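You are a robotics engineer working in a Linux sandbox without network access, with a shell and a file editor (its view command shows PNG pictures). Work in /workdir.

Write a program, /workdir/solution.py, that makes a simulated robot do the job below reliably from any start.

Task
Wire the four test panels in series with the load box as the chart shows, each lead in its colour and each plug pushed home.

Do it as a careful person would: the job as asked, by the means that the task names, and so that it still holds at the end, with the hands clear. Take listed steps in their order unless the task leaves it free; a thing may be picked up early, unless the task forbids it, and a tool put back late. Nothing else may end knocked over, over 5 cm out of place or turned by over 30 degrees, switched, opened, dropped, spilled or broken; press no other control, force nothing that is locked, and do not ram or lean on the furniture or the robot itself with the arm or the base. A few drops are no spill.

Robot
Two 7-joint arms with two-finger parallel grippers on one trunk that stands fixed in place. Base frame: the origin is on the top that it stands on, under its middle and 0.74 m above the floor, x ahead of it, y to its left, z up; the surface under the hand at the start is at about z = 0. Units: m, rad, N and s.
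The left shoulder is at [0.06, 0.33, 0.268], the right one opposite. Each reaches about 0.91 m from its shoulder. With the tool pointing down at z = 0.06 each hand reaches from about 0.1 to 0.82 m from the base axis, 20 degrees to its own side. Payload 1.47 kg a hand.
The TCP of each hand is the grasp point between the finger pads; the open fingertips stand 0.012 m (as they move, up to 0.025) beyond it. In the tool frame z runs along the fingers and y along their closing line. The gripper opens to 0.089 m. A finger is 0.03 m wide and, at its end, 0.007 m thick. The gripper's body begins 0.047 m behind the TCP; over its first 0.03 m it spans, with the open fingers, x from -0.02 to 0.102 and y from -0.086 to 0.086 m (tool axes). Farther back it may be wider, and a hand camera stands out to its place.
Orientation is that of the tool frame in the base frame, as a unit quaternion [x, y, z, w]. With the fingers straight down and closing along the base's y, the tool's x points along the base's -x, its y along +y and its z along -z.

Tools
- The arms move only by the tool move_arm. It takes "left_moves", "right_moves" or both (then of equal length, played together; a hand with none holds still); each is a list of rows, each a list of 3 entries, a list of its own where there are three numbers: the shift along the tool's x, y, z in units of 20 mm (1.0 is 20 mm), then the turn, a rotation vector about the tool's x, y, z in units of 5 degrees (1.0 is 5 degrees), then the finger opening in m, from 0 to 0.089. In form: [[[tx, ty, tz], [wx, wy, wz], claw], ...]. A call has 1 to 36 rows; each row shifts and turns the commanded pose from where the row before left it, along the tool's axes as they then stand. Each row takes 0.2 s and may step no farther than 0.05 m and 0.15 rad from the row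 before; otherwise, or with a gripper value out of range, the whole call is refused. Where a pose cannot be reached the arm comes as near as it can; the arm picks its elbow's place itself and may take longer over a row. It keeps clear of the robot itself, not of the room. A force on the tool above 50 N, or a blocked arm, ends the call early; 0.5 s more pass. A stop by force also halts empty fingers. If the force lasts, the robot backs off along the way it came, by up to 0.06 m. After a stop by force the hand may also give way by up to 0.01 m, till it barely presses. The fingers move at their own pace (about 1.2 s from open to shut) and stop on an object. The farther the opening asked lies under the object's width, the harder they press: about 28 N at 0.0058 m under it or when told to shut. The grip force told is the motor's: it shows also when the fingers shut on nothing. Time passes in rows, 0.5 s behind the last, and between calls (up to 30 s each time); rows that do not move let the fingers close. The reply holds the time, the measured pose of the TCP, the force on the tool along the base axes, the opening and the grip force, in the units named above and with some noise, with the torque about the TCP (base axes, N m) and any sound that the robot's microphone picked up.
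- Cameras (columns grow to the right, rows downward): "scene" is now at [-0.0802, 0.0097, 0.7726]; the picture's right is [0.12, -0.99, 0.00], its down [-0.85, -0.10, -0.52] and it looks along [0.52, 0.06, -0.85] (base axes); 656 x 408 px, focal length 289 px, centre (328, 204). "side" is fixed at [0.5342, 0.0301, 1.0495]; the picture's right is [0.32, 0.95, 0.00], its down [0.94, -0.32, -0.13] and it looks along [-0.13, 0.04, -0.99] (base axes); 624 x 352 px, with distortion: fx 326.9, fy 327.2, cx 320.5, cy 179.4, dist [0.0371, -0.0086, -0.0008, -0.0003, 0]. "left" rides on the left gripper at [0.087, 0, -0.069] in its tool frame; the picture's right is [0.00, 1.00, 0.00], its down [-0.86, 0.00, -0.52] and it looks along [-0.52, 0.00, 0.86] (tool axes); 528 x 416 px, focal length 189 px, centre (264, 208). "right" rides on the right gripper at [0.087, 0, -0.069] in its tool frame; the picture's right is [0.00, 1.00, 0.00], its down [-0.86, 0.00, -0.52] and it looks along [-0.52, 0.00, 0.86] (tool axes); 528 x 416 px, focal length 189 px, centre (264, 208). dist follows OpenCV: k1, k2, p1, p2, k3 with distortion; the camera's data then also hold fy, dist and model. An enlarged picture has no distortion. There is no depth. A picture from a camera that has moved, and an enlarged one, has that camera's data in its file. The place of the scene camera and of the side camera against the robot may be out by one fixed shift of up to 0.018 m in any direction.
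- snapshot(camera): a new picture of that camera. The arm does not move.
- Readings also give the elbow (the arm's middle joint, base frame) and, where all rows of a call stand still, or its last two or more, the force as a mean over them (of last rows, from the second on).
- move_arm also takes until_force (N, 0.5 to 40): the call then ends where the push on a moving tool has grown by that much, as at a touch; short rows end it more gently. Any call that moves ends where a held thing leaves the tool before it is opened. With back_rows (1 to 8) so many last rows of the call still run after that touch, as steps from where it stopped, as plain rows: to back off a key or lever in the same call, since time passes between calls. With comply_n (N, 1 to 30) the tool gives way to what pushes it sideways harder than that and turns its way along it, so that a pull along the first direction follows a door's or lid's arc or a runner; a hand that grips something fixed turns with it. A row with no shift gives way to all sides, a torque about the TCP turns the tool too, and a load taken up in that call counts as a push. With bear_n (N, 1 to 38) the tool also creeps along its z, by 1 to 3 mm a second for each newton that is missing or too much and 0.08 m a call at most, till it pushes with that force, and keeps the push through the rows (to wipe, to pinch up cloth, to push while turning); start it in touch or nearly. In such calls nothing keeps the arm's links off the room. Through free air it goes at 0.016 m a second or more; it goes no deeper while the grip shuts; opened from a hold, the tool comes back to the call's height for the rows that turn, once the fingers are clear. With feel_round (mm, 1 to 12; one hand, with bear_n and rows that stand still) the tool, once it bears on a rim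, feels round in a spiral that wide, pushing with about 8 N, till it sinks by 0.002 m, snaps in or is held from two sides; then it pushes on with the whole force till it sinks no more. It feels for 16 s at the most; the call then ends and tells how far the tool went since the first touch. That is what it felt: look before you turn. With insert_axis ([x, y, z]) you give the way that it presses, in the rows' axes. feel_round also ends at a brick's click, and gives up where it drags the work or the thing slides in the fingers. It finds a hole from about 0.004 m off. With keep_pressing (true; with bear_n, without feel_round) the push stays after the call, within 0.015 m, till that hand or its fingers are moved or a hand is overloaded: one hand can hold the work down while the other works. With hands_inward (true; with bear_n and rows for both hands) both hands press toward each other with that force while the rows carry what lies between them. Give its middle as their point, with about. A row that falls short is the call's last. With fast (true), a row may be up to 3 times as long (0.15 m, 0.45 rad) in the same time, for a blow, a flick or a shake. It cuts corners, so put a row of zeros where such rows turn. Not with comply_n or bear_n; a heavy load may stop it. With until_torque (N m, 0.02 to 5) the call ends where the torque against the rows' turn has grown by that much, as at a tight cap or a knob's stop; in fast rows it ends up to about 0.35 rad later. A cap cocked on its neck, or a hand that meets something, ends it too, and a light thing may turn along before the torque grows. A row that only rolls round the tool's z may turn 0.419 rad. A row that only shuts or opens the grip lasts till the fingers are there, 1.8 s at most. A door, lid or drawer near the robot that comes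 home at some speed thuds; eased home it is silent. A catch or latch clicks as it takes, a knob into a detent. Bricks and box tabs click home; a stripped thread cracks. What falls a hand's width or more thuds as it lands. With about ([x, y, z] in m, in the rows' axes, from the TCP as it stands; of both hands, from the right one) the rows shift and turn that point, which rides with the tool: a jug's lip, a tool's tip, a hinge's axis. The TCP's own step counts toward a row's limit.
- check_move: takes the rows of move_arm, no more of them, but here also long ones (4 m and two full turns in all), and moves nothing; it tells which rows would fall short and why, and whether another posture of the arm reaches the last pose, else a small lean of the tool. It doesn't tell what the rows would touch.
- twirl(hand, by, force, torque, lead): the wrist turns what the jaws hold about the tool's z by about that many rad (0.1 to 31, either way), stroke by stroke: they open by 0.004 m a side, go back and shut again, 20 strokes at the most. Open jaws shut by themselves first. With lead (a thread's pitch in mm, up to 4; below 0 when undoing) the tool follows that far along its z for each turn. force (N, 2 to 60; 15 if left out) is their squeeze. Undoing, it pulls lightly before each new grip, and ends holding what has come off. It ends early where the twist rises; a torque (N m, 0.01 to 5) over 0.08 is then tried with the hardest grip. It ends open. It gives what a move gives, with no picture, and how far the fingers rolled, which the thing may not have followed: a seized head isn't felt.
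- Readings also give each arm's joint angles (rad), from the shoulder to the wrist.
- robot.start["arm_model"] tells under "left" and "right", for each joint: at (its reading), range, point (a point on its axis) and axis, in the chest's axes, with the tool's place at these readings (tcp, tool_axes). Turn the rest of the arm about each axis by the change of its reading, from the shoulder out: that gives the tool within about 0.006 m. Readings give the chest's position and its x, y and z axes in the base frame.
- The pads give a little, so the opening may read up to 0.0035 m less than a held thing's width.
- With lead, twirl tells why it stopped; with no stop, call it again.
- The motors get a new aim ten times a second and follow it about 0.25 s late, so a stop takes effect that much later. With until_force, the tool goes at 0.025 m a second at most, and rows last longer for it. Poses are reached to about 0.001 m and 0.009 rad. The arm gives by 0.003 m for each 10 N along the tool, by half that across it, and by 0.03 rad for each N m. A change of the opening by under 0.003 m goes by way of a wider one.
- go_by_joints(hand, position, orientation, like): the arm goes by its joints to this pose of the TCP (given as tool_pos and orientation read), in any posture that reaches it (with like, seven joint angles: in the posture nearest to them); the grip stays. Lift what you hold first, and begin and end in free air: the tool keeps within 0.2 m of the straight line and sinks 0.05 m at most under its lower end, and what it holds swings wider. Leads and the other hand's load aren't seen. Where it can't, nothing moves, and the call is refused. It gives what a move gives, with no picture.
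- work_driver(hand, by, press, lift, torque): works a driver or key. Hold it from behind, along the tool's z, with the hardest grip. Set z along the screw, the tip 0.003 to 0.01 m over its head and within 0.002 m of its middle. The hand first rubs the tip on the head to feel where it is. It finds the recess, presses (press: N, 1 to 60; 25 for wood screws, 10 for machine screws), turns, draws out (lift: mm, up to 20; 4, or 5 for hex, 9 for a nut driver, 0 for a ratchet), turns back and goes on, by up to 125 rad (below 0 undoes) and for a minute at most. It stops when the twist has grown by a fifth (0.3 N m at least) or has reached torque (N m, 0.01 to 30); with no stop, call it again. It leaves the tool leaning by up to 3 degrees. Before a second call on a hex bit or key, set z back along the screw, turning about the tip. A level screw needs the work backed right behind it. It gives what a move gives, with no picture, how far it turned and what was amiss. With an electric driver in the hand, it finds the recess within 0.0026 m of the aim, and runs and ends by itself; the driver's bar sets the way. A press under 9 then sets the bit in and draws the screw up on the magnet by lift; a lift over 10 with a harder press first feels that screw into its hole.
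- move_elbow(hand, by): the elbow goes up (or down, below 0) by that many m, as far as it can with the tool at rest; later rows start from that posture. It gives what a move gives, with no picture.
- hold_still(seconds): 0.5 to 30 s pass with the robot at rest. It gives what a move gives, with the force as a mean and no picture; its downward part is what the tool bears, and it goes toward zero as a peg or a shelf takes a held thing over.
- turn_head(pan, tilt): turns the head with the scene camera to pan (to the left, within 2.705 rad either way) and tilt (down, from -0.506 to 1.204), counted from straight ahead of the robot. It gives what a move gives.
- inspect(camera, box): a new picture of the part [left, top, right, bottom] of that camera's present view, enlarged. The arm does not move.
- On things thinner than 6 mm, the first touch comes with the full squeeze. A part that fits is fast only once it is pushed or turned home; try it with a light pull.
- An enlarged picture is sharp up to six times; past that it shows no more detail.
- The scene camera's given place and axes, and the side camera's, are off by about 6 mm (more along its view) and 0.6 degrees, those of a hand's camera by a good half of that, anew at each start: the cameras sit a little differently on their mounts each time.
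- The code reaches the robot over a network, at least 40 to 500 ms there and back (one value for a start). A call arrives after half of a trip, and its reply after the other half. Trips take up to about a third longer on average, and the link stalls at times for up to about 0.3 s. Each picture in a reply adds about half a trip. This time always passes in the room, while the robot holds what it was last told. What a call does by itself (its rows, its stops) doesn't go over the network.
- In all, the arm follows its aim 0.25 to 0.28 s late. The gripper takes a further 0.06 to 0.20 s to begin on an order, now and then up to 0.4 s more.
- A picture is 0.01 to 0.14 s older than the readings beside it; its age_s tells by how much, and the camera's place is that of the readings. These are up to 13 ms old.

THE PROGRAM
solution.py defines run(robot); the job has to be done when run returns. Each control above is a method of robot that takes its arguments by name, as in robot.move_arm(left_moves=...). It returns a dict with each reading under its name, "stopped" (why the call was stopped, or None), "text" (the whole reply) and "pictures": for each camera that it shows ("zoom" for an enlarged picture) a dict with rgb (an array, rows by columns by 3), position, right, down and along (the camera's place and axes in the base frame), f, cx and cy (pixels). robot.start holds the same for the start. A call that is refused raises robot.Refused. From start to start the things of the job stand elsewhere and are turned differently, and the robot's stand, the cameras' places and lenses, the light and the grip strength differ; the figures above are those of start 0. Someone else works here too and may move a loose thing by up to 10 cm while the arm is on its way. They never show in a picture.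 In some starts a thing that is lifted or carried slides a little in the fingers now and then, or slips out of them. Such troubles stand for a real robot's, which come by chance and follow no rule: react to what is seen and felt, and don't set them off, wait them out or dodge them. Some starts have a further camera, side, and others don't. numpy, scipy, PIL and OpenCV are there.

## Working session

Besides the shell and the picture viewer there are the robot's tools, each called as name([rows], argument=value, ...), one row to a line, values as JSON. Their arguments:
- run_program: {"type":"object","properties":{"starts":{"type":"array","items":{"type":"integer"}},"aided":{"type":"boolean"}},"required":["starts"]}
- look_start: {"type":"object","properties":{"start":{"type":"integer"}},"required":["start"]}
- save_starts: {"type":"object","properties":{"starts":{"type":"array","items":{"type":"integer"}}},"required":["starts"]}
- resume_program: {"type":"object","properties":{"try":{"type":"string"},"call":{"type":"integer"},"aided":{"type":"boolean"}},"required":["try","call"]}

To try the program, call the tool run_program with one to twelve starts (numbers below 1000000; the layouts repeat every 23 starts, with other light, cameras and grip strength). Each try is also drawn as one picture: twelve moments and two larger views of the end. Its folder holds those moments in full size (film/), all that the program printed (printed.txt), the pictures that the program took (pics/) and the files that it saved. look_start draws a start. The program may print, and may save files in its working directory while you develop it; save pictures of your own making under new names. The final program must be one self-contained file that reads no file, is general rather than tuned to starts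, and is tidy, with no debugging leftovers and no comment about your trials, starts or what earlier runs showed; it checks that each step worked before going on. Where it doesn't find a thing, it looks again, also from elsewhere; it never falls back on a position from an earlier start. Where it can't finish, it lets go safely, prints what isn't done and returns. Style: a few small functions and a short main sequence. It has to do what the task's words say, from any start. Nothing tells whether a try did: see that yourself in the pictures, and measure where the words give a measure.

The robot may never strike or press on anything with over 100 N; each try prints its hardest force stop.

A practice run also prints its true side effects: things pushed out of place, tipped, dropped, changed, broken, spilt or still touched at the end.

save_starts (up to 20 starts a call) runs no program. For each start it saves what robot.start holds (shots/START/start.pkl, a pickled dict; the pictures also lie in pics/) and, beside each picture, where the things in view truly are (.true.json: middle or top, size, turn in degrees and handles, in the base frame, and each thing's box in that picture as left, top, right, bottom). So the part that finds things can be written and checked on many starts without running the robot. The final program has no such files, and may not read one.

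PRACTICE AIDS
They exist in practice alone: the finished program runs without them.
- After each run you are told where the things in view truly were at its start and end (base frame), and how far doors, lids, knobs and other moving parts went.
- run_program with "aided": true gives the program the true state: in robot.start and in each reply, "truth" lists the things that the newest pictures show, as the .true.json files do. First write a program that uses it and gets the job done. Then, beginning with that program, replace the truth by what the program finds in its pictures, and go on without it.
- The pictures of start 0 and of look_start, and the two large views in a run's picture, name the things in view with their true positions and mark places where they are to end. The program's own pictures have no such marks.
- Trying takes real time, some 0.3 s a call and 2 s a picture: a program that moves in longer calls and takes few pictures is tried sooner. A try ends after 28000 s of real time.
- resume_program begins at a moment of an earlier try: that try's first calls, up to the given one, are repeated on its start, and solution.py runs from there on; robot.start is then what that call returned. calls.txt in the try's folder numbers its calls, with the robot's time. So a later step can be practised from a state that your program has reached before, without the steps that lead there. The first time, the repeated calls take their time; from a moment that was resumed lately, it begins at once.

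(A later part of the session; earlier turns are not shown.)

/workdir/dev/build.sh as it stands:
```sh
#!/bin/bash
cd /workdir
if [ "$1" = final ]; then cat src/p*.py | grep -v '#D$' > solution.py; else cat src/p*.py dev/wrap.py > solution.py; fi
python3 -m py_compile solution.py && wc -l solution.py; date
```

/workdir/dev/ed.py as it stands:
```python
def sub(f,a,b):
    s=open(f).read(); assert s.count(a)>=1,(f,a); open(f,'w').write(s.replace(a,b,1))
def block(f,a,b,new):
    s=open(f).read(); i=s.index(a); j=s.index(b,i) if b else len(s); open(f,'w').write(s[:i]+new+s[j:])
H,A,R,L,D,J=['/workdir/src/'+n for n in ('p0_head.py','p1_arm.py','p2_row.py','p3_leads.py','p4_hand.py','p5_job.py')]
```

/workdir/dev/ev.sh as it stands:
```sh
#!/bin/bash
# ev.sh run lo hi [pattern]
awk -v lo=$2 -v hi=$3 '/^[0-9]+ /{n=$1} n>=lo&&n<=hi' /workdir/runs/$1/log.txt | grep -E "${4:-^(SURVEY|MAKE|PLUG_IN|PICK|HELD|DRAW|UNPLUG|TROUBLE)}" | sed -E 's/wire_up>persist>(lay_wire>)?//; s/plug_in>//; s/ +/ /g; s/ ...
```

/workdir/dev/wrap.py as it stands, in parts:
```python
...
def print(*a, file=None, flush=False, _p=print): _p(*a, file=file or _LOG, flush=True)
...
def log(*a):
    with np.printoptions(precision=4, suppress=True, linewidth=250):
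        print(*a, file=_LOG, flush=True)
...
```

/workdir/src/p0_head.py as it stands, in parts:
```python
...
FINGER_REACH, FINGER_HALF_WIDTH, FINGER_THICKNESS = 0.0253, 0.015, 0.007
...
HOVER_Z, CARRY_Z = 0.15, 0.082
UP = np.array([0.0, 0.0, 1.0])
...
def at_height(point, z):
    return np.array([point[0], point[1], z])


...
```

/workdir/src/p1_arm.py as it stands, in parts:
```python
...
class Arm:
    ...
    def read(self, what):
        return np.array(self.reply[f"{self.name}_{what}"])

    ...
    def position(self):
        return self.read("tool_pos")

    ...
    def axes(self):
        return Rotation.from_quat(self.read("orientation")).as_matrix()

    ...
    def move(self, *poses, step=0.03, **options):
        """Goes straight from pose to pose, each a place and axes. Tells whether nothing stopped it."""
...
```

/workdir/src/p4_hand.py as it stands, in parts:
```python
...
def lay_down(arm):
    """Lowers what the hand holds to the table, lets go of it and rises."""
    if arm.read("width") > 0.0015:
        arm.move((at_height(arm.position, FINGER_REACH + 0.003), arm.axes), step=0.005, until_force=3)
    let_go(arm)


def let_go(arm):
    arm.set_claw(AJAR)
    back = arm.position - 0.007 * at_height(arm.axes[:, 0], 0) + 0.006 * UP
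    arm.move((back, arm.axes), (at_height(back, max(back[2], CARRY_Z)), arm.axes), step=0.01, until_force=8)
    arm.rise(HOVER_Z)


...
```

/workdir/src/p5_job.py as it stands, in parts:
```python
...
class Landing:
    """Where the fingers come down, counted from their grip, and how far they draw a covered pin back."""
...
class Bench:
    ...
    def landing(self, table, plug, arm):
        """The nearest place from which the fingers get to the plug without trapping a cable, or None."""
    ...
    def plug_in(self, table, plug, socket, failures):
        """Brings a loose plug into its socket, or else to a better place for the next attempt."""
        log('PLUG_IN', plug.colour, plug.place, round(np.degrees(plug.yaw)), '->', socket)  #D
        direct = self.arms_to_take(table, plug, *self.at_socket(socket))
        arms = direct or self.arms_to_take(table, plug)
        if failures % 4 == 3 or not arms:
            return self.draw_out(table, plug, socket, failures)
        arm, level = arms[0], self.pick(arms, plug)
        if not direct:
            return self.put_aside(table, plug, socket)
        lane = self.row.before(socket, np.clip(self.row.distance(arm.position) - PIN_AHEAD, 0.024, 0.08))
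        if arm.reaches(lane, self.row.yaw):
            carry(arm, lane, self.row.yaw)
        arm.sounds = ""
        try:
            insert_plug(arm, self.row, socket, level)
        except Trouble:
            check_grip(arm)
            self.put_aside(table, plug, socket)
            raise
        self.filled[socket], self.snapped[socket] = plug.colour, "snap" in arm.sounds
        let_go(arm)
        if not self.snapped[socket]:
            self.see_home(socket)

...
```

View /workdir/tmp/a.png

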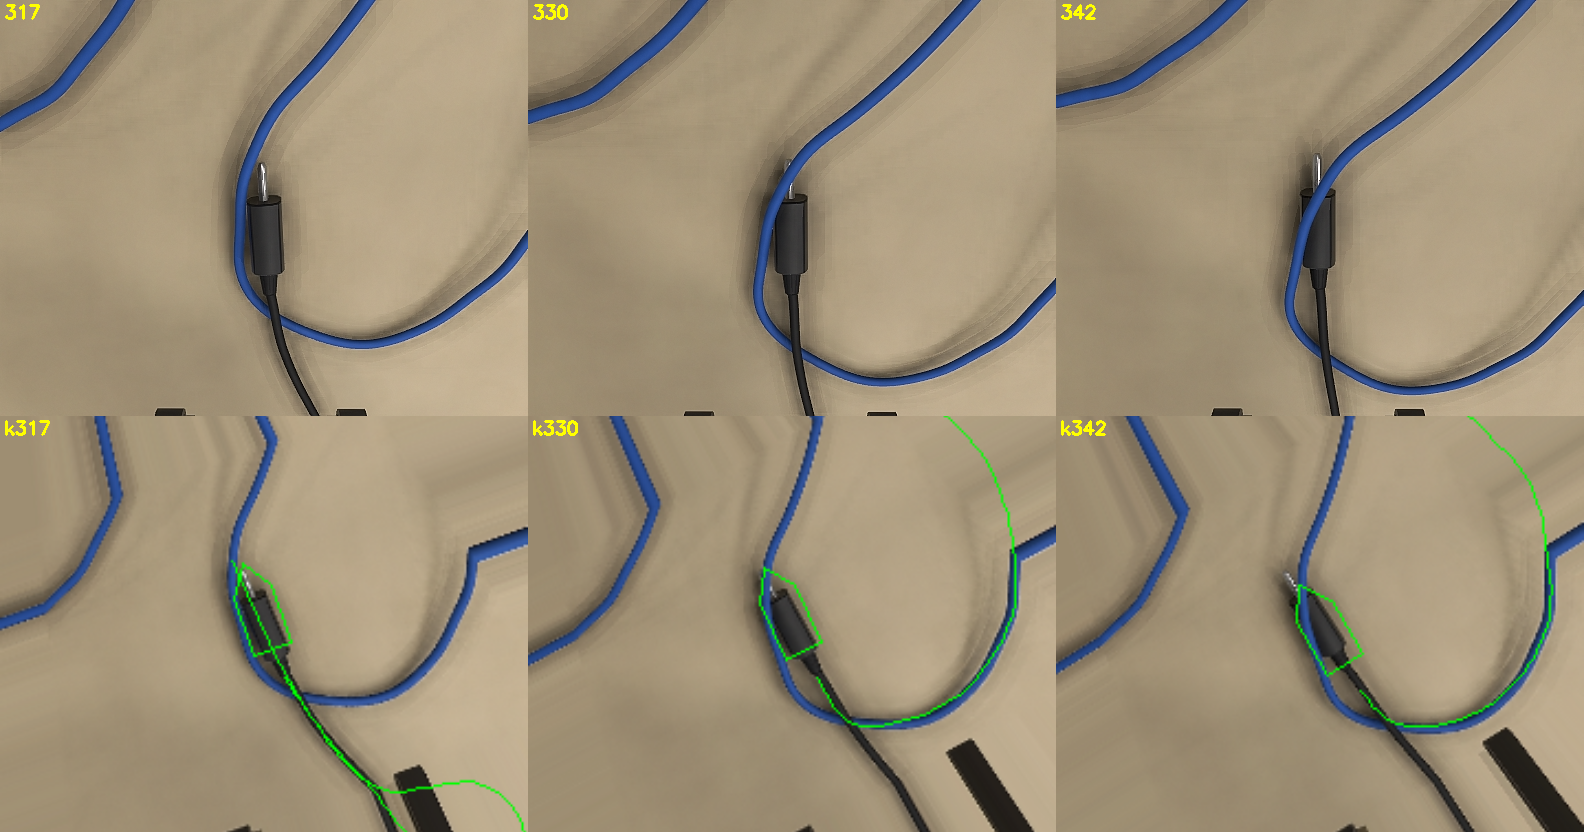

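```bash
cd /workdir && cat > dev/land.py <<'E'
import glob,re,collections,sys
S=collections.defaultdict(list)
for d in sorted(sum([glob.glob(f'/workdir/runs/{r}_*') for r in sys.argv[1:]],[])):
    L=open(d+'/log.txt').read().split('\n')
    for i,l in enumerate(L):
        m=re.match(r'PICK (\d+) score \S+ \((\S+), (\S+), (\S+)\)',l)
        if not m: continue
        a,b,c=map(float,m.groups()[1:]); res='ok'; w=None
        for k in L[i+1:]:
            if k.startswith('SURVEY'): break
            if 'grip_plug>set_claw' in k: w=re.search(r' w (\S+)',k).group(1); F=re.search(r'F \[(.*?)\]',k).group(1).split(',')[2]
            if k.startswith('TROUBLE'): res=k[8:30]; break
        kind=('left' if b else '')+('ahead' if a>0 else 'behind' if a<0 else '')+('+draw' if c else '')
        S[kind].append((d.split('/')[-1].replace('start',''),int(m.group(1)),a,b,res,w,F))
for k,v in S.items():
    print(k or 'plain',len(v),collections.Counter(x[4] for x in v))
    for x in v:
        if 'left' in k or x[4]!='ok': print('    ',x)
E
python3 dev/land.py 012 014 016
```

```text
Traceback (most recent call last):
  File "/workdir/dev/land.py", line 8, in <module>
    a,b,c=map(float,m.groups()[1:]); res='ok'; w=None
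    ^^^^^
ValueError: could not convert string to float: 'False'
```

```bash
cd /workdir && sed -i 's/a,b,c=map(float,m.groups()\[1:\])/a,b,c=[float(eval(x)) for x in m.groups()[1:]]/' dev/land.py && python3 dev/land.py 012 014 016
```

```text
plain 284 Counter({'ok': 283, 'the plug has shifted i': 1})
     ('016_130', 100, 0.0, 0.0, 'the plug has shifted i', '0.0128', ' -1.0')
behind+draw 50 Counter({'ok': 48, 'a lead got caught or s': 2})
     ('012_18', 192, -0.016, 0.0, 'a lead got caught or s', '0.013', ' 0.2')
     ('016_124', 162, -0.028, 0.0, 'a lead got caught or s', '0.0134', ' -0.1')
leftahead 5 Counter({'ok': 3, 'the fingers met someth': 1, 'a lead got caught or s': 1})
     ('012_11', 193, 0.004, -0.005, 'the fingers met someth', None, ' 0.5')
     ('012_11', 208, 0.004, -0.005, 'a lead got caught or s', '0.0129', ' 0.4')
     ('012_17', 235, 0.004, 0.005, 'ok', '0.0126', ' -0.1')
     ('012_20', 153, 0.004, -0.005, 'ok', '0.0128', ' 0.2')
     ('014_24', 38, 0.004, -0.01, 'ok', '0.0128', ' -0.5')
ahead 8 Counter({'ok': 6, 'a lead got caught or s': 1, 'the plug has shifted i': 1})
     ('012_11', 225, 0.044, 0.0, 'a lead got caught or s', '0.0131', ' -0.6')
     ('012_11', 272, 0.016, 0.0, 'the plug has shifted i', '0.0133', ' 0.1')
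+draw 52 Counter({'ok': 51, 'the fingers met someth': 1})
     ('014_38', 261, 0.0, 0.0, 'the fingers met someth', None, ' 0.8')
leftbehind+draw 3 Counter({'ok': 3})
     ('012_15', 166, -0.004, -0.01, 'ok', '0.0131', ' -0.5')
     ('014_31', 128, -0.004, -0.005, 'ok', '0.0129', ' -0.3')
     ('014_45', 172, -0.004, 0.01, 'ok', '0.0127', ' 1.6')
left+draw 11 Counter({'ok': 4, 'the fingers met someth': 4, 'no plug sits squarely ': 3})
     ('012_17', 98, 0.0, -0.005, 'ok', '0.0128', ' -0.4')
     ('012_9', 169, 0.0, -0.015, 'the fingers met someth', None, ' 0.4')
     ('014_38', 67, 0.0, -0.015, 'ok', '0.0128', ' 0.0')
     ('014_45', 129, 0.0, 0.015, 'the fingers met someth', None, ' 0.4')
     ('014_45', 138, 0.0, 0.015, 'the fingers met someth', None, ' 0.4')
     ('014_45', 150, 0.0, 0.015, 'the fingers met someth', None, ' 0.4')
     ('016_125', 74, 0.0, -0.015, 'ok', '0.013', ' 0.3')
     ('016_127', 67, 0.0, 0.015, 'ok', '0.0129', ' -0.2')
     ('016_130', 317, 0.0, -0.015, 'no plug sits squarely ', '0.0211', ' -0.2')
     ('016_130', 330, 0.0, -0.015, 'no plug sits squarely ', '0.0038', ' 18.1')
     ('016_130', 342, 0.0, -0.015, 'no plug sits squarely ', '0.0066', ' -0.5')
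leftahead+draw 1 Counter({'ok': 1})
     ('012_9', 178, 0.004, -0.005, 'ok', '0.0128', ' 1.3')
left 7 Counter({'ok': 7})
     ('014_38', 200, 0.0, -0.01, 'ok', '0.0126', ' 0.7')
     ('014_80', 55, 0.0, 0.015, 'ok', '0.0129', ' 0.3')
     ('016_117', 184, 0.0, -0.015, 'ok', '0.0132', ' -0.6')
     ('016_124', 34, 0.0, -0.015, 'ok', '0.0128', ' 0.5')
     ('016_126', 55, 0.0, 0.015, 'ok', '0.0126', ' -0.3')
     ('016_127', 228, 0.0, 0.015, 'ok', '0.0129', ' 0.5')
     ('016_130', 190, 0.0, -0.01, 'ok', '0.013', ' 0.8')
```

```bash
cd /workdir && dev/ev.sh 016_start130 296 312 '.' 200 | grep -v -E "take_picture|inspect" | cut -c1-190; grep -h "let_go>move" runs/01[246]_*/log.txt | grep -c stopped; grep -h "let_go>move" runs/01[246]_*/log.txt | wc -l;  grep  "let_go>move" runs/01[246]_*/log.txt | grep stopped | sed -E 's/wire_up>persist>//; s/log.txt//' | cut -c1-170
```

```text
296 pick>swing R t=668.7 [0.2658, -0.2807, 0.1497] yaw -12.3 F [-0.2, -0.1, -0.4] w 0.0247 ey -0.3723 
PICK 297 score 1.30 (0.0, 0.0, 0.0) 
298 pick>grip_plug>move R t=671.6 [0.2655, -0.2807, 0.0717] yaw -12.3 F [0.4, -1.0, -0.8] w 0.0247 ey -0.3615 
299 pick>grip_plug>move R t=674.8 [0.2667, -0.2821, 0.0279] yaw -11.9 F [0.4, 0.0, -0.5] w 0.0247 ey -0.3436 {'until_force': 5} 
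300 pick>grip_plug>set_claw>rest R t=676.5 [0.2667, -0.2815, 0.0278] yaw -11.9 F [-0.4, 0.0, 0.8] w 0.0128 ey -0.3436 
301 carry>move R t=683.1 [0.356, -0.3025, 0.0813] yaw 0.3 F [0.0, -0.4, -0.5] w 0.0128 ey -0.3404 {'until_force': 5} 
302 insert_plug>carry>move R t=686.6 [0.411, -0.2884, 0.0827] yaw 0.3 F [0.1, -0.1, 0.1] w 0.0128 ey -0.3332 {'until_force': 5} 
304 insert_plug>held_pin>held_outline>move R t=688.6 [0.424, -0.3016, 0.0827] yaw 0.3 F [0.3, 0.2, -0.3] w 0.0128 ey -0.33 {'until_force': 5} 
HELD 305 pin [31.2 0. 20.9] pitch 0.6 level 21.3 face 17.2
306 insert_plug>move R t=691.4 [0.4332, -0.3005, 0.0556] yaw -0.1 F [0.1, 0.1, -0.9] w 0.0128 ey -0.3225 {'until_force': 5} 
307 insert_plug>settle>move R t=692.5 [0.4317, -0.3016, 0.0551] yaw 0.3 F [-0.7, -0.2, 0.1] w 0.0128 ey -0.3255 
308 insert_plug>move R t=695.4 [0.4436, -0.3008, 0.0558] yaw 0.3 F [2.1, -1.2, -1.8] w 0.0128 ey -0.3219 {'until_force': 4} ['stopped in row 10 (right hand): the force on the tool changed by
 touch depth 5.6 [5.5751 0.4459 0.4462]
309 insert_plug>push_home>rest R t=697.9 [0.4527, -0.301, 0.0551] yaw 0.3 F [-17.8, -0.1, 10.2] w 0.0128 ey -0.3198 {'bear_n': 18} ['heard: snap']
 final depth 14.2 [14.2015 0.2431 -0.9294]
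310 let_go>set_claw>rest R t=699.5 [0.4526, -0.301, 0.055] yaw 0.3 F [-0.4, -0.2, 0.3] w 0.0246 ey -0.3198 
311 let_go>move R t=701.0 [0.4533, -0.3011, 0.0608] yaw 0.1 F [-6.3, -1.2, 7.5] w 0.0254 ey -0.3209 {'until_force': 8} ['stopped in row 2 (right hand): the force on the tool changed by as mu
312 let_go>rise>move R t=702.7 [0.4552, -0.3014, 0.1482] yaw 0.2 F [-0.2, 1.0, -0.6] w 0.0249 ey -0.3326 
17
450
runs/012_start11/:354 lay_wire>plug_in>let_go>move R t=821.4 [0.4525, -0.1325, 0.0803] yaw 0.0 F [-3.9, 0.0, 2.7] w 0.0247 ey -0.3043 {'until_force': 8} ['stopped in row 
runs/012_start14/:185 lay_wire>plug_in>let_go>move R t=352.1 [0.4531, 0.1018, 0.0798] yaw -0.2 F [-4.3, -1.6, 1.5] w 0.0251 ey -0.1871 {'until_force': 8} ['stopped in row
runs/012_start14/:280 lay_wire>plug_in>let_go>move R t=542.2 [0.4529, -0.0306, 0.0594] yaw 0.3 F [-5.6, -0.8, 3.6] w 0.0252 ey -0.265 {'until_force': 8} ['stopped in row 
runs/012_start16/:237 lay_wire>plug_in>let_go>move R t=482.1 [0.453, 0.0194, 0.063] yaw -0.0 F [-5.6, -0.1, 5.6] w 0.0251 ey -0.2373 {'until_force': 8} ['stopped in row 3
runs/012_start17/:248 lay_wire>plug_in>let_go>move R t=492.4 [0.4036, 0.1971, 0.0703] yaw 0.0 F [-5.0, -0.2, 6.5] w 0.0249 ey -0.1363 {'until_force': 8} ['hardest press o
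runs/012_start18/:279 lay_wire>plug_in>let_go>move R t=535.2 [0.453, -0.0295, 0.0604] yaw 0.3 F [-3.8, -0.3, 4.5] w 0.0246 ey -0.2621 {'until_force': 8} ['stopped in row 
runs/012_start20/:268 lay_wire>plug_in>let_go>move R t=496.5 [0.4527, -0.0317, 0.0721] yaw 0.0 F [-4.7, 0.5, 2.8] w 0.0247 ey -0.2648 {'until_force': 8} ['stopped in row 
runs/014_start24/:205 lay_wire>plug_in>let_go>move L t=429.2 [0.4528, -0.0603, 0.0691] yaw 0.0 F [-7.6, 1.0, 5.7] w 0.0251 ey 0.1975 {'until_force': 8} ['stopped in row 3
runs/014_start26/:262 lay_wire>plug_in>let_go>move R t=557.5 [0.4522, -0.0296, 0.0773] yaw 0.0 F [-5.6, -1.3, 3.6] w 0.0252 ey -0.2662 {'until_force': 8} ['stopped in row
runs/014_start28/:264 lay_wire>plug_in>let_go>move R t=583.5 [0.403, -0.0317, 0.0691] yaw -0.0 F [-5.7, -1.1, 4.6] w 0.0245 ey -0.275 {'until_force': 8} ['stopped in row 
runs/014_start29/:270 lay_wire>plug_in>let_go>move R t=622.9 [0.4529, -0.03, 0.0602] yaw 0.5 F [-4.5, -0.2, 4.1] w 0.0253 ey -0.2596 {'until_force': 8} ['stopped in row 2
runs/014_start33/:325 lay_wire>plug_in>let_go>move L t=754.2 [0.403, -0.2015, 0.0611] yaw -0.2 F [-3.7, 1.6, 1.1] w 0.0253 ey 0.1203 {'until_force': 8} ['stopped in row 2
runs/014_start71/:269 lay_wire>plug_in>let_go>move R t=557.9 [0.3532, -0.3003, 0.0647] yaw -0.0 F [-4.3, 1.0, 5.2] w 0.0251 ey -0.3429 {'until_force': 8} ['stopped in row
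runs/016_start120/:280 lay_wire>plug_in>let_go>move R t=554.5 [0.403, -0.0305, 0.0597] yaw -0.0 F [-3.5, -0.8, 2.9] w 0.0252 ey -0.2692 {'until_force': 8} ['stopped in ro
runs/016_start125/:312 lay_wire>plug_in>let_go>move R t=629.3 [0.4034, 0.0715, 0.0708] yaw 0.1 F [-4.3, 0.0, 2.3] w 0.0258 ey -0.2214 {'until_force': 8} ['stopped in row 
runs/016_start127/:272 lay_wire>plug_in>let_go>move R t=550.5 [0.453, -0.0297, 0.0777] yaw -0.0 F [-3.9, -0.7, 4.6] w 0.0247 ey -0.2764 {'until_force': 8} ['stopped in ro
runs/016_start130/:311 lay_wire>plug_in>let_go>move R t=701.0 [0.4533, -0.3011, 0.0608] yaw 0.1 F [-6.3, -1.2, 7.5] w 0.0254 ey -0.3209 {'until_force': 8} ['stopped in ro
```

```bash
cd /workdir && python3 - <<'E'
import glob,re,numpy as np
R=[]
for f in glob.glob('runs/016_*/log.txt'):
    L=[l for l in open(f) if re.match(r'\d+ ',l)]
    for i,l in enumerate(L):
        if 'plug_in>let_go>move' in l:
            g=lambda l:np.array(eval(re.search(r't=\S+ (\[.*?\])',l).group(1)))
            F=lambda l:np.array(eval(re.search(r' F (\[.*?\])',l).group(1)))
            a,b,c,d=map(g,L[i-2:i+2])
            R.append([(a[0]*1000-18)%50-50,(b-a)[0]*1000,(c-b)[0]*1000,(d-c)[0]*1000,F(L[i-2])[0],F(L[i-2])[2],F(L[i-1])[0],'stopped' in l])
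R=np.array(R); np.set_printoptions(precision=1,suppress=True)
print(np.percentile(R,[0,10,50,90,100],axis=0)); print(R[np.argsort(-R[:,0])][:16])
E
grep -E "^311 " runs/016_start130/calls.txt | cut -c1-600; sed -n 1,3p runs/016_start130/calls.txt | cut -c1-300
```

```text
[[-26.5  -0.1  -1.   -3.1 -20.3   2.4  -1.2   0. ]
 [-20.5  -0.1   0.2  -1.4 -19.1   5.8  -0.7   0. ]
 [-18.7   0.    1.1  -0.3 -18.1   7.6   0.    0. ]
 [-15.7   0.    2.4   1.2 -17.1   9.2   0.6   0. ]
 [-15.    0.1   4.5   2.7 -16.4  13.7   1.1   1. ]]
[[-15.   -0.1   1.1  -1.  -18.5  10.    0.    0. ]
 [-15.   -0.1   0.5  -1.  -18.2   9.5   0.    0. ]
 [-15.2   0.    0.7  -1.1 -18.    9.7   0.6   0. ]
 [-15.3  -0.1   0.7   1.9 -17.8  10.2  -0.4   1. ]
 [-15.3  -0.1   1.    0.6 -18.4   9.2  -0.9   0. ]
 [-15.3   0.1   0.2   1.1 -17.2   8.1  -1.    1. ]
 [-15.4   0.   -0.2  -0.4 -16.8   7.2  -0.1   0. ]
 [-15.6   0.    0.3  -0.3 -18.3   7.7   0.2   0. ]
 [-15.6  -0.1   0.5  -0.3 -17.7   6.4  -0.3   0. ]
 [-15.6   0.1   0.9   2.1 -16.6   5.6   0.4   1. ]
 [-15.7   0.    0.4   0.3 -17.9   8.8   0.3   0. ]
 [-15.7   0.   -0.1   0.8 -18.1   8.3  -0.2   0. ]
 [-15.7   0.    1.5  -0.5 -17.3   7.7  -0.3   0. ]
 [-16.   -0.1   0.9  -0.5 -18.8   8.2  -0.3   0. ]
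 [-16.4   0.    0.6  -0.2 -18.1   7.5  -0.1   0. ]
 [-16.4  -0.1  -0.1   1.3 -20.3   9.8   0.3   0. ]]
311 701.0 s move_arm
1 1.9 s move_arm
2 4.0 s move_arm
3 7.9 s go_by_joints
```

```bash
cd /workdir && python3 - <<'E'
exec(open('/workdir/dev/ed.py').read())
sub(D,"""    if arm.read("width") > 0.0015:
        arm.move((at_height""","""    if arm.read("width") > 0.0015 and arm.position[2] > FINGER_REACH + 0.008:
        arm.move((at_height""")
sub(D,"""    back = arm.position - 0.007 * at_height(arm.axes[:, 0], 0) + 0.006 * UP
    arm.move((back, arm.axes), (at_height(back, max(back[2], CARRY_Z)), arm.axes), step=0.01, until_force=8)""",
"""    back = arm.position - 0.011 * at_height(arm.axes[:, 0], 0) + 0.006 * UP
    arm.move((back, arm.axes), (at_height(back, max(back[2], CARRY_Z)), arm.axes), step=0.015, until_force=8)""")
sub(J,"""        if failures % 4 == 3 or not arms:
            return self.draw_out""","""        crowded = not arms or self.landing(table, plug, arms[0]) != Landing(0, 0, 0)
        if not arms or failures % 4 == 3 or (crowded and failures % 4 == 1):
            return self.draw_out""")
E
dev/build.sh
```

```text
1120 solution.py
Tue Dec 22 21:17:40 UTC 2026
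```

run_program(starts=[116,118,119,121,123,129,131,133,134,135,137,153])

```text
start 116: the program ran to its end; ended at 687 s after 345 calls; force stops 0; side effects: none; picture: runs/017_start116/film.png
truly, at the start (base frame, m): red lead middle [0.243, 0.34, 0.003]; red plug middle [0.33, 0.438, 0.007], turned -69.0 degrees; red plug middle [0.373, 0.326, 0.007], turned -69.0 degrees; blue lead middle [0.214, 0.124, 0.003]; blue plug middle [0.332, 0.179, 0.007], turned -92.0 degrees; blue plug middle [0.327, 0.06, 0.007], turned -91.0 degrees; blue lead middle [0.279, 0.028, 0.003]; blue plug middle [0.394, 0.089, 0.007], turned -89.0 degrees; blue plug middle [0.396, -0.031, 0.007], turned -89.0 degrees; blue lead middle [0.243, -0.18, 0.003]; blue plug middle [0.332, -0.083, 0.007], turned -73.0 degrees; blue plug middle [0.372, -0.196, 0.007], turned -70.0 degrees; black lead middle [0.169, -0.183, 0.003]; black plug middle [0.286, -0.136, 0.007], turned -96.0 degrees; black plug middle [0.283, -0.252, 0.007], turned -95.0 degrees
truly, at the end (base frame, m): red lead middle [0.359, 0.211, 0.021]; red plug middle [0.456, 0.347, 0.034], turned -90.0 degrees; red plug middle [0.456, 0.077, 0.034], turned -90.0 degrees; blue lead middle [0.347, 0.224, 0.016]; blue plug middle [0.456, 0.289, 0.034], turned -90.0 degrees; blue plug middle [0.456, 0.212, 0.034], turned -90.0 degrees; blue lead middle [0.356, 0.071, 0.018]; blue plug middle [0.456, 0.154, 0.034], turned -90.0 degrees; blue plug middle [0.456, -0.058, 0.034], turned -90.0 degrees; blue lead middle [0.341, -0.151, 0.015]; blue plug middle [0.456, -0.116, 0.034], turned -90.0 degrees; blue plug middle [0.456, -0.193, 0.034], turned -90.0 degrees; black lead middle [0.359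, -0.115, 0.021]; black plug middle [0.456, 0.019, 0.034], turned -90.0 degrees; black plug middle [0.456, -0.251, 0.034], turned -90.0 degrees

start 118: the program ran to its end; ended at 783 s after 341 calls; force stops 0; side effects: none; picture: runs/017_start118/film.png
truly, at the start (base frame, m): red lead middle [0.221, 0.354, 0.003]; red plug middle [0.334, 0.419, 0.007], turned -87.0 degrees; red plug middle [0.34, 0.299, 0.007], turned -87.0 degrees; blue lead middle [0.185, 0.085, 0.004]; blue plug middle [0.302, 0.152, 0.007], turned -90.0 degrees; blue plug middle [0.297, -0.003, 0.007], turned -102.0 degrees; blue lead middle [0.257, -0.018, 0.003]; blue plug middle [0.348, 0.073, 0.007], turned -74.0 degrees; blue plug middle [0.387, -0.042, 0.007], turned -74.0 degrees; blue lead middle [0.223, -0.12, 0.004]; blue plug middle [0.307, -0.019, 0.007], turned -67.0 degrees; blue plug middle [0.353, -0.13, 0.007], turned -67.0 degrees; black lead middle [0.273, -0.279, 0.003]; black plug middle [0.403, -0.291, 0.007], turned -123.0 degrees; black plug middle [0.338, -0.392, 0.007], turned -123.0 degrees
truly, at the end (base frame, m): red lead middle [0.359, 0.162, 0.021]; red plug middle [0.456, 0.297, 0.034], turned -90.0 degrees; red plug middle [0.456, 0.027, 0.034], turned -90.0 degrees; blue lead middle [0.341, 0.199, 0.015]; blue plug middle [0.456, 0.239, 0.034], turned -90.0 degrees; blue plug middle [0.456, 0.162, 0.034], turned -90.0 degrees; blue lead middle [0.349, -0.001, 0.015]; blue plug middle [0.456, 0.104, 0.034], turned -90.0 degrees; blue plug middle [0.456, -0.108, 0.034], turned -90.0 degrees; blue lead middle [0.341, -0.202, 0.015]; blue plug middle [0.456, -0.166, 0.034], turned -90.0 degrees; blue plug middle [0.456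, -0.243, 0.034], turned -90.0 degrees; black lead middle [0.359, -0.165, 0.021]; black plug middle [0.456, -0.031, 0.034], turned -90.0 degrees; black plug middle [0.456, -0.301, 0.034], turned -90.0 degrees

start 119: the program ran to its end; ended at 711 s after 348 calls; force stops 0; side effects: none; picture: runs/017_start119/film.png
truly, at the start (base frame, m): red lead middle [0.332, 0.447, 0.003]; red plug middle [0.462, 0.44, 0.007], turned -120.0 degrees; red plug middle [0.402, 0.337, 0.007], turned -120.0 degrees; blue lead middle [0.239, 0.059, 0.003]; blue plug middle [0.326, 0.154, 0.007], turned -70.0 degrees; blue plug middle [0.37, 0.043, 0.007], turned -71.0 degrees; blue lead middle [0.253, 0.037, 0.004]; blue plug middle [0.373, 0.095, 0.007], turned -90.0 degrees; blue plug middle [0.365, -0.025, 0.007], turned -89.0 degrees; blue lead middle [0.245, -0.101, 0.003]; blue plug middle [0.372, -0.071, 0.007], turned -104.0 degrees; blue plug middle [0.343, -0.188, 0.007], turned -100.0 degrees; black lead middle [0.277, -0.222, 0.004]; black plug middle [0.387, -0.149, 0.007], turned -82.0 degrees; black plug middle [0.398, -0.268, 0.007], turned -86.0 degrees
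truly, at the end (base frame, m): red lead middle [0.359, 0.212, 0.021]; red plug middle [0.456, 0.347, 0.034], turned -90.0 degrees; red plug middle [0.456, 0.077, 0.034], turned -90.0 degrees; blue lead middle [0.348, 0.221, 0.016]; blue plug middle [0.456, 0.289, 0.034], turned -90.0 degrees; blue plug middle [0.456, 0.212, 0.034], turned -90.0 degrees; blue lead middle [0.355, 0.068, 0.017]; blue plug middle [0.456, 0.154, 0.034], turned -90.0 degrees; blue plug middle [0.456, -0.058, 0.034], turned -90.0 degrees; blue lead middle [0.341, -0.15, 0.015]; blue plug middle [0.456, -0.116, 0.034], turned -90.0 degrees; blue plug middle [0.456, -0.193, 0.034], turned -90.0 degrees; black lead middle [0.359, -0.115, 0.021]; black plug middle [0.456, 0.019, 0.034], turned -89.0 degrees; black plug middle [0.456, -0.251, 0.034], turned -90.0 degrees

start 121: the program ran to its end; ended at 651 s after 338 calls; force stops 0; side effects: none; picture: runs/017_start121/film.png
truly, at the start (base frame, m): red lead middle [0.255, 0.331, 0.003]; red plug middle [0.347, 0.423, 0.007], turned -72.0 degrees; red plug middle [0.384, 0.309, 0.007], turned -72.0 degrees; blue lead middle [0.298, 0.078, 0.003]; blue plug middle [0.409, 0.144, 0.007], turned -86.0 degrees; blue plug middle [0.419, 0.024, 0.007], turned -85.0 degrees; blue lead middle [0.295, 0.061, 0.004]; blue plug middle [0.425, 0.087, 0.007], turned -107.0 degrees; blue plug middle [0.388, -0.029, 0.007], turned -102.0 degrees; blue lead middle [0.235, -0.14, 0.003]; blue plug middle [0.364, -0.119, 0.007], turned -108.0 degrees; blue plug middle [0.327, -0.233, 0.007], turned -108.0 degrees; black lead middle [0.347, -0.386, 0.003]; black plug middle [0.414, -0.275, 0.007], turned -58.0 degrees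; black plug middle [0.477, -0.376, 0.007], turned -58.0 degrees
truly, at the end (base frame, m): red lead middle [0.359, 0.161, 0.022]; red plug middle [0.456, 0.297, 0.034], turned -90.0 degrees; red plug middle [0.456, 0.027, 0.034], turned -90.0 degrees; blue lead middle [0.348, 0.173, 0.016]; blue plug middle [0.456, 0.239, 0.034], turned -90.0 degrees; blue plug middle [0.456, 0.162, 0.034], turned -90.0 degrees; blue lead middle [0.355, 0.019, 0.018]; blue plug middle [0.456, 0.104, 0.034], turned -90.0 degrees; blue plug middle [0.456, -0.108, 0.034], turned -91.0 degrees; blue lead middle [0.341, -0.201, 0.015]; blue plug middle [0.456, -0.166, 0.034], turned -90.0 degrees; blue plug middle [0.456, -0.243, 0.034], turned -90.0 degrees; black lead middle [0.359, -0.166, 0.021]; black plug middle [0.456, -0.031, 0.034], turned -90.0 degrees; black plug middle [0.456, -0.301, 0.034], turned -90.0 degrees

start 123: the program ran to its end; ended at 663 s after 351 calls; force stops 0; side effects: none; picture: runs/017_start123/film.png
truly, at the start (base frame, m): red lead middle [0.349, 0.445, 0.003]; red plug middle [0.479, 0.45, 0.007], turned -115.0 degrees; red plug middle [0.428, 0.342, 0.007], turned -115.0 degrees; blue lead middle [0.284, 0.12, 0.003]; blue plug middle [0.342, 0.237, 0.007], turned -54.0 degrees; blue plug middle [0.413, 0.14, 0.007], turned -54.0 degrees; blue lead middle [0.298, -0.021, 0.003]; blue plug middle [0.412, 0.043, 0.007], turned -88.0 degrees; blue plug middle [0.416, -0.077, 0.007], turned -88.0 degrees; blue lead middle [0.219, -0.148, 0.003]; blue plug middle [0.339, -0.098, 0.007], turned -95.0 degrees; blue plug middle [0.329, -0.218, 0.007], turned -95.0 degrees; black lead middle [0.242, -0.36, 0.003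]; black plug middle [0.331, -0.265, 0.007], turned -70.0 degrees; black plug middle [0.372, -0.378, 0.007], turned -70.0 degrees
truly, at the end (base frame, m): red lead middle [0.359, 0.162, 0.021]; red plug middle [0.456, 0.297, 0.034], turned -90.0 degrees; red plug middle [0.456, 0.027, 0.034], turned -90.0 degrees; blue lead middle [0.341, 0.197, 0.015]; blue plug middle [0.456, 0.239, 0.034], turned -90.0 degrees; blue plug middle [0.456, 0.162, 0.034], turned -90.0 degrees; blue lead middle [0.349, -0.001, 0.015]; blue plug middle [0.456, 0.104, 0.034], turned -90.0 degrees; blue plug middle [0.456, -0.108, 0.034], turned -90.0 degrees; blue lead middle [0.343, -0.21, 0.014]; blue plug middle [0.456, -0.166, 0.034], turned -90.0 degrees; blue plug middle [0.456, -0.243, 0.034], turned -90.0 degrees; black lead middle [0.359, -0.166, 0.02]; black plug middle [0.456, -0.031, 0.034], turned -90.0 degrees; black plug middle [0.456, -0.301, 0.034], turned -90.0 degrees

start 129: the program ran to its end; ended at 691 s after 375 calls; force stops 0; side effects: none; picture: runs/017_start129/film.png
truly, at the start (base frame, m): red lead middle [0.247, 0.315, 0.003]; red plug middle [0.376, 0.295, 0.007], turned -126.0 degrees; red plug middle [0.305, 0.198, 0.007], turned -127.0 degrees; blue lead middle [0.295, 0.164, 0.003]; blue plug middle [0.384, 0.229, 0.007], turned -73.0 degrees; blue plug middle [0.419, 0.114, 0.007], turned -73.0 degrees; blue lead middle [0.277, -0.125, 0.004]; blue plug middle [0.377, -0.042, 0.007], turned -77.0 degrees; blue plug middle [0.403, -0.159, 0.007], turned -77.0 degrees; blue lead middle [0.298, -0.177, 0.003]; blue plug middle [0.415, -0.119, 0.007], turned -90.0 degrees; blue plug middle [0.414, -0.239,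 0.007], turned -90.0 degrees; black lead middle [0.267, -0.371, 0.003]; black plug middle [0.362, -0.281, 0.007], turned -73.0 degrees; black plug middle [0.396, -0.396, 0.007], turned -73.0 degrees
truly, at the end (base frame, m): red lead middle [0.359, 0.161, 0.02]; red plug middle [0.456, 0.297, 0.034], turned -90.0 degrees; red plug middle [0.456, 0.027, 0.034], turned -90.0 degrees; blue lead middle [0.351, 0.222, 0.016]; blue plug middle [0.456, 0.239, 0.034], turned -90.0 degrees; blue plug middle [0.456, 0.162, 0.034], turned -90.0 degrees; blue lead middle [0.354, -0.021, 0.017]; blue plug middle [0.456, 0.104, 0.034], turned -90.0 degrees; blue plug middle [0.456, -0.108, 0.034], turned -90.0 degrees; blue lead middle [0.347, -0.174, 0.016]; blue plug middle [0.45, -0.165, 0.034], turned -92.0 degrees; blue plug middle [0.456, -0.243, 0.034], turned -90.0 degrees; black lead middle [0.359, -0.165, 0.022]; black plug middle [0.456, -0.031, 0.034], turned -90.0 degrees; black plug middle [0.456, -0.301, 0.034], turned -90.0 degrees

start 131: the program crashed; ended at 46 s after 30 calls; force stops 0; side effects: none; picture: runs/017_start131/film.png
truly, at the start (base frame, m): red lead middle [0.303, 0.415, 0.003]; red plug middle [0.432, 0.434, 0.007], turned -109.0 degrees; red plug middle [0.394, 0.321, 0.007], turned -109.0 degrees; blue lead middle [0.289, 0.165, 0.003]; blue plug middle [0.42, 0.161, 0.007], turned -119.0 degrees; blue plug middle [0.361, 0.056, 0.007], turned -119.0 degrees; blue lead middle [0.253, 0.033, 0.004]; blue plug middle [0.361, 0.108, 0.007], turned -82.0 degrees; blue plug middle [0.375, -0.013, 0.007], turned -83.0 degrees; blue lead middle [0.219, -0.12, 0.003]; blue plug middle [0.332, -0.054, 0.007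], turned -87.0 degrees; blue plug middle [0.338, -0.174, 0.007], turned -87.0 degrees; black lead middle [0.311, -0.318, 0.003]; black plug middle [0.418, -0.244, 0.007], turned -83.0 degrees; black plug middle [0.434, -0.363, 0.007], turned -83.0 degrees
truly, at the end (base frame, m): red lead middle [0.303, 0.415, 0.003]; red plug middle [0.432, 0.434, 0.007], turned -109.0 degrees; red plug middle [0.394, 0.321, 0.007], turned -109.0 degrees; blue lead middle [0.289, 0.165, 0.003]; blue plug middle [0.42, 0.161, 0.007], turned -119.0 degrees; blue plug middle [0.361, 0.056, 0.007], turned -119.0 degrees; blue lead middle [0.253, 0.033, 0.004]; blue plug middle [0.361, 0.108, 0.007], turned -82.0 degrees; blue plug middle [0.375, -0.013, 0.007], turned -83.0 degrees; blue lead middle [0.219, -0.12, 0.003]; blue plug middle [0.332, -0.054, 0.007], turned -87.0 degrees; blue plug middle [0.338, -0.174, 0.007], turned -87.0 degrees; black lead middle [0.311, -0.318, 0.003]; black plug middle [0.418, -0.244, 0.007], turned -83.0 degrees; black plug middle [0.434, -0.363, 0.007], turned -83.0 degrees
Traceback (most recent call last):
  File "solution.py", line 1079, in run
    try: _run(SPY)
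         ~~~~^^^^^
  File "solution.py", line 1034, in run
    log_end(bench)  #D
    ~~~~~~~^^^^^^^
  File "solution.py", line 1115, in log_end
    P = take_picture(SPY, 'scene', box_around(f, np.array([b.row.point(0.25, 0.36), b.row.point(0.25, -0.36), b.row.point(-0.05, 0, 0.06)])))
                                                           ^^^^^^^^^^^
AttributeError: 'NoneType' object has no attribute 'point'

start 133: the program ran to its end; ended at 759 s after 339 calls; force stops 0; side effects: none; picture: runs/017_start133/film.png
truly, at the start (base frame, m): red lead middle [0.285, 0.372, 0.003]; red plug middle [0.415, 0.386, 0.007], turned -111.0 degrees; red plug middle [0.372, 0.274, 0.007], turned -111.0 degrees; blue lead middle [0.304, 0.176, 0.003]; blue plug middle [0.427, 0.22, 0.007], turned -98.0 degrees; blue plug middle [0.41, 0.101, 0.007], turned -98.0 degrees; blue lead middle [0.278, 0.023, 0.003]; blue plug middle [0.403, 0.061, 0.007], turned -100.0 degrees; blue plug middle [0.382, -0.057, 0.007], turned -100.0 degrees; blue lead middle [0.288, -0.015, 0.004]; blue plug middle [0.418, -0.013, 0.007], turned -117.0 degrees; blue plug middle [0.365, -0.121, 0.007], turned -116.0 degrees; black lead middle [0.257, -0.334, 0.003]; black plug middle [0.386, -0.315, 0.007], turned -109.0 degrees; black plug middle [0.348, -0.428, 0.007], turned -109.0 degrees
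truly, at the end (base frame, m): red lead middle [0.359, 0.162, 0.021]; red plug middle [0.456, 0.297, 0.034], turned -90.0 degrees; red plug middle [0.456, 0.027, 0.034], turned -90.0 degrees; blue lead middle [0.341, 0.198, 0.015]; blue plug middle [0.456, 0.239, 0.034], turned -90.0 degrees; blue plug middle [0.456, 0.162, 0.034], turned -90.0 degrees; blue lead middle [0.349, -0.001, 0.015]; blue plug middle [0.456, 0.104, 0.034], turned -90.0 degrees; blue plug middle [0.456, -0.108, 0.034], turned -90.0 degrees; blue lead middle [0.343, -0.211, 0.014]; blue plug middle [0.456, -0.166, 0.034], turned -90.0 degrees; blue plug middle [0.456, -0.243, 0.034], turned -90.0 degrees; black lead middle [0.359, -0.165, 0.02]; black plug middle [0.456, -0.031, 0.034], turned -90.0 degrees; black plug middle [0.456, -0.301, 0.034], turned -90.0 degrees

start 134: the program ran to its end; ended at 850 s after 368 calls; force stops 0; side effects: none; picture: runs/017_start134/film.png
truly, at the start (base frame, m): red lead middle [0.28, 0.483, 0.003]; red plug middle [0.406, 0.515, 0.007], turned -103.0 degrees; red plug middle [0.379, 0.398, 0.007], turned -103.0 degrees; blue lead middle [0.194, 0.144, 0.004]; blue plug middle [0.282, 0.239, 0.007], turned -69.0 degrees; blue plug middle [0.325, 0.127, 0.007], turned -74.0 degrees; blue lead middle [0.267, 0.13, 0.003]; blue plug middle [0.385, 0.188, 0.007], turned -91.0 degrees; blue plug middle [0.381, 0.068, 0.007], turned -89.0 degrees; blue lead middle [0.214, -0.01, 0.003]; blue plug middle [0.343, 0.009, 0.007], turned -109.0 degrees; blue plug middle [0.304, -0.105, 0.007], turned -109.0 degrees; black lead middle [0.266, -0.176, 0.003]; black plug middle [0.383, -0.114, 0.007], turned -90.0 degrees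; black plug middle [0.382, -0.234, 0.007], turned -90.0 degrees
truly, at the end (base frame, m): red lead middle [0.359, 0.261, 0.021]; red plug middle [0.456, 0.397, 0.034], turned -90.0 degrees; red plug middle [0.456, 0.127, 0.034], turned -90.0 degrees; blue lead middle [0.341, 0.297, 0.015]; blue plug middle [0.456, 0.339, 0.034], turned -90.0 degrees; blue plug middle [0.456, 0.262, 0.034], turned -90.0 degrees; blue lead middle [0.349, 0.099, 0.015]; blue plug middle [0.456, 0.204, 0.034], turned -90.0 degrees; blue plug middle [0.456, -0.008, 0.034], turned -90.0 degrees; blue lead middle [0.343, -0.108, 0.014]; blue plug middle [0.456, -0.066, 0.034], turned -90.0 degrees; blue plug middle [0.456, -0.143, 0.034], turned -90.0 degrees; black lead middle [0.359, -0.067, 0.02]; black plug middle [0.456, 0.069, 0.034], turned -90.0 degrees; black plug middle [0.456, -0.201, 0.034], turned -90.0 degrees

start 135: the program ran to its end; ended at 654 s after 348 calls; force stops 0; side effects: none; picture: runs/017_start135/film.png
truly, at the start (base frame, m): red lead middle [0.269, 0.43, 0.003]; red plug middle [0.399, 0.43, 0.007], turned -118.0 degrees; red plug middle [0.344, 0.324, 0.007], turned -118.0 degrees; blue lead middle [0.246, 0.144, 0.004]; blue plug middle [0.36, 0.208, 0.007], turned -89.0 degrees; blue plug middle [0.363, 0.088, 0.007], turned -89.0 degrees; blue lead middle [0.268, 0.077, 0.003]; blue plug middle [0.381, 0.142, 0.007], turned -87.0 degrees; blue plug middle [0.387, 0.022, 0.007], turned -87.0 degrees; blue lead middle [0.267, -0.08, 0.003]; blue plug middle [0.39, -0.035, 0.007], turned -97.0 degrees; blue plug middle [0.375, -0.154, 0.007], turned -97.0 degrees; black lead middle [0.295, -0.315, 0.003]; black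 plug middle [0.412, -0.257, 0.007], turned -91.0 degrees; black plug middle [0.41, -0.377, 0.007], turned -91.0 degrees
truly, at the end (base frame, m): red lead middle [0.359, 0.161, 0.021]; red plug middle [0.456, 0.297, 0.034], turned -90.0 degrees; red plug middle [0.456, 0.027, 0.034], turned -90.0 degrees; blue lead middle [0.341, 0.197, 0.015]; blue plug middle [0.456, 0.239, 0.034], turned -90.0 degrees; blue plug middle [0.456, 0.162, 0.034], turned -90.0 degrees; blue lead middle [0.349, -0.001, 0.015]; blue plug middle [0.456, 0.104, 0.034], turned -90.0 degrees; blue plug middle [0.456, -0.108, 0.034], turned -90.0 degrees; blue lead middle [0.342, -0.199, 0.015]; blue plug middle [0.456, -0.166, 0.034], turned -90.0 degrees; blue plug middle [0.456, -0.243, 0.034], turned -90.0 degrees; black lead middle [0.359, -0.165, 0.021]; black plug middle [0.456, -0.031, 0.034], turned -90.0 degrees; black plug middle [0.456, -0.301, 0.034], turned -90.0 degrees

start 137: the program ran to its end; ended at 663 s after 349 calls; force stops 0; side effects: none; picture: runs/017_start137/film.png
truly, at the start (base frame, m): red lead middle [0.28, 0.278, 0.003]; red plug middle [0.337, 0.396, 0.007], turned -53.0 degrees; red plug middle [0.409, 0.3, 0.007], turned -53.0 degrees; blue lead middle [0.214, 0.064, 0.003]; blue plug middle [0.326, 0.14, 0.007], turned -83.0 degrees; blue plug middle [0.33, 0.017, 0.007], turned -77.0 degrees; blue lead middle [0.239, -0.02, 0.004]; blue plug middle [0.357, 0.063, 0.007], turned -75.0 degrees; blue plug middle [0.342, -0.042, 0.007], turned -64.0 degrees; blue lead middle [0.27, -0.133, 0.004]; blue plug middle [0.386, -0.109, 0.007], turned -113.0 degrees; blue plug middle [0.374, -0.226, 0.007], turned -110.0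 degrees; black lead middle [0.273, -0.364, 0.003]; black plug middle [0.382, -0.292, 0.007], turned -83.0 degrees; black plug middle [0.395, -0.411, 0.007], turned -83.0 degrees
truly, at the end (base frame, m): red lead middle [0.36, 0.161, 0.019]; red plug middle [0.456, 0.297, 0.034], turned -90.0 degrees; red plug middle [0.456, 0.027, 0.034], turned -90.0 degrees; blue lead middle [0.344, 0.192, 0.013]; blue plug middle [0.456, 0.239, 0.034], turned -90.0 degrees; blue plug middle [0.456, 0.162, 0.034], turned -90.0 degrees; blue lead middle [0.349, -0.001, 0.015]; blue plug middle [0.456, 0.104, 0.034], turned -90.0 degrees; blue plug middle [0.456, -0.108, 0.034], turned -90.0 degrees; blue lead middle [0.344, -0.195, 0.014]; blue plug middle [0.456, -0.166, 0.034], turned -91.0 degrees; blue plug middle [0.456, -0.243, 0.034], turned -90.0 degrees; black lead middle [0.36, -0.165, 0.02]; black plug middle [0.456, -0.031, 0.034], turned -90.0 degrees; black plug middle [0.456, -0.301, 0.034], turned -90.0 degrees

start 153: the program ran to its end; ended at 784 s after 390 calls; force stops 0; side effects: none; picture: runs/017_start153/film.png
truly, at the start (base frame, m): red lead middle [0.283, 0.238, 0.003]; red plug middle [0.391, 0.311, 0.007], turned -82.0 degrees; red plug middle [0.406, 0.192, 0.007], turned -83.0 degrees; blue lead middle [0.248, 0.208, 0.004]; blue plug middle [0.38, 0.236, 0.007], turned -102.0 degrees; blue plug middle [0.341, 0.126, 0.007], turned -101.0 degrees; blue lead middle [0.277, -0.081, 0.004]; blue plug middle [0.408, -0.043, 0.007], turned -97.0 degrees; blue plug middle [0.373, -0.168, 0.007], turned -103.0 degrees; blue lead middle [0.284, -0.211, 0.003]; blue plug middle [0.378, -0.12, 0.007], turned -78.0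 degrees; blue plug middle [0.412, -0.237, 0.007], turned -74.0 degrees; black lead middle [0.172, -0.204, 0.003]; black plug middle [0.299, -0.178, 0.007], turned -103.0 degrees; black plug middle [0.271, -0.283, 0.007], turned -102.0 degrees
truly, at the end (base frame, m): red lead middle [0.36, 0.162, 0.019]; red plug middle [0.456, 0.297, 0.034], turned -90.0 degrees; red plug middle [0.456, 0.027, 0.034], turned -90.0 degrees; blue lead middle [0.341, 0.203, 0.016]; blue plug middle [0.456, 0.239, 0.034], turned -90.0 degrees; blue plug middle [0.456, 0.162, 0.034], turned -90.0 degrees; blue lead middle [0.35, -0.002, 0.015]; blue plug middle [0.456, 0.104, 0.034], turned -90.0 degrees; blue plug middle [0.456, -0.108, 0.034], turned -90.0 degrees; blue lead middle [0.347, -0.18, 0.016]; blue plug middle [0.455, -0.166, 0.034], turned -90.0 degrees; blue plug middle [0.456, -0.243, 0.034], turned -90.0 degrees; black lead middle [0.359, -0.168, 0.021]; black plug middle [0.456, -0.031, 0.034], turned -90.0 degrees; black plug middle [0.456, -0.301, 0.034], turned -90.0 degrees
```

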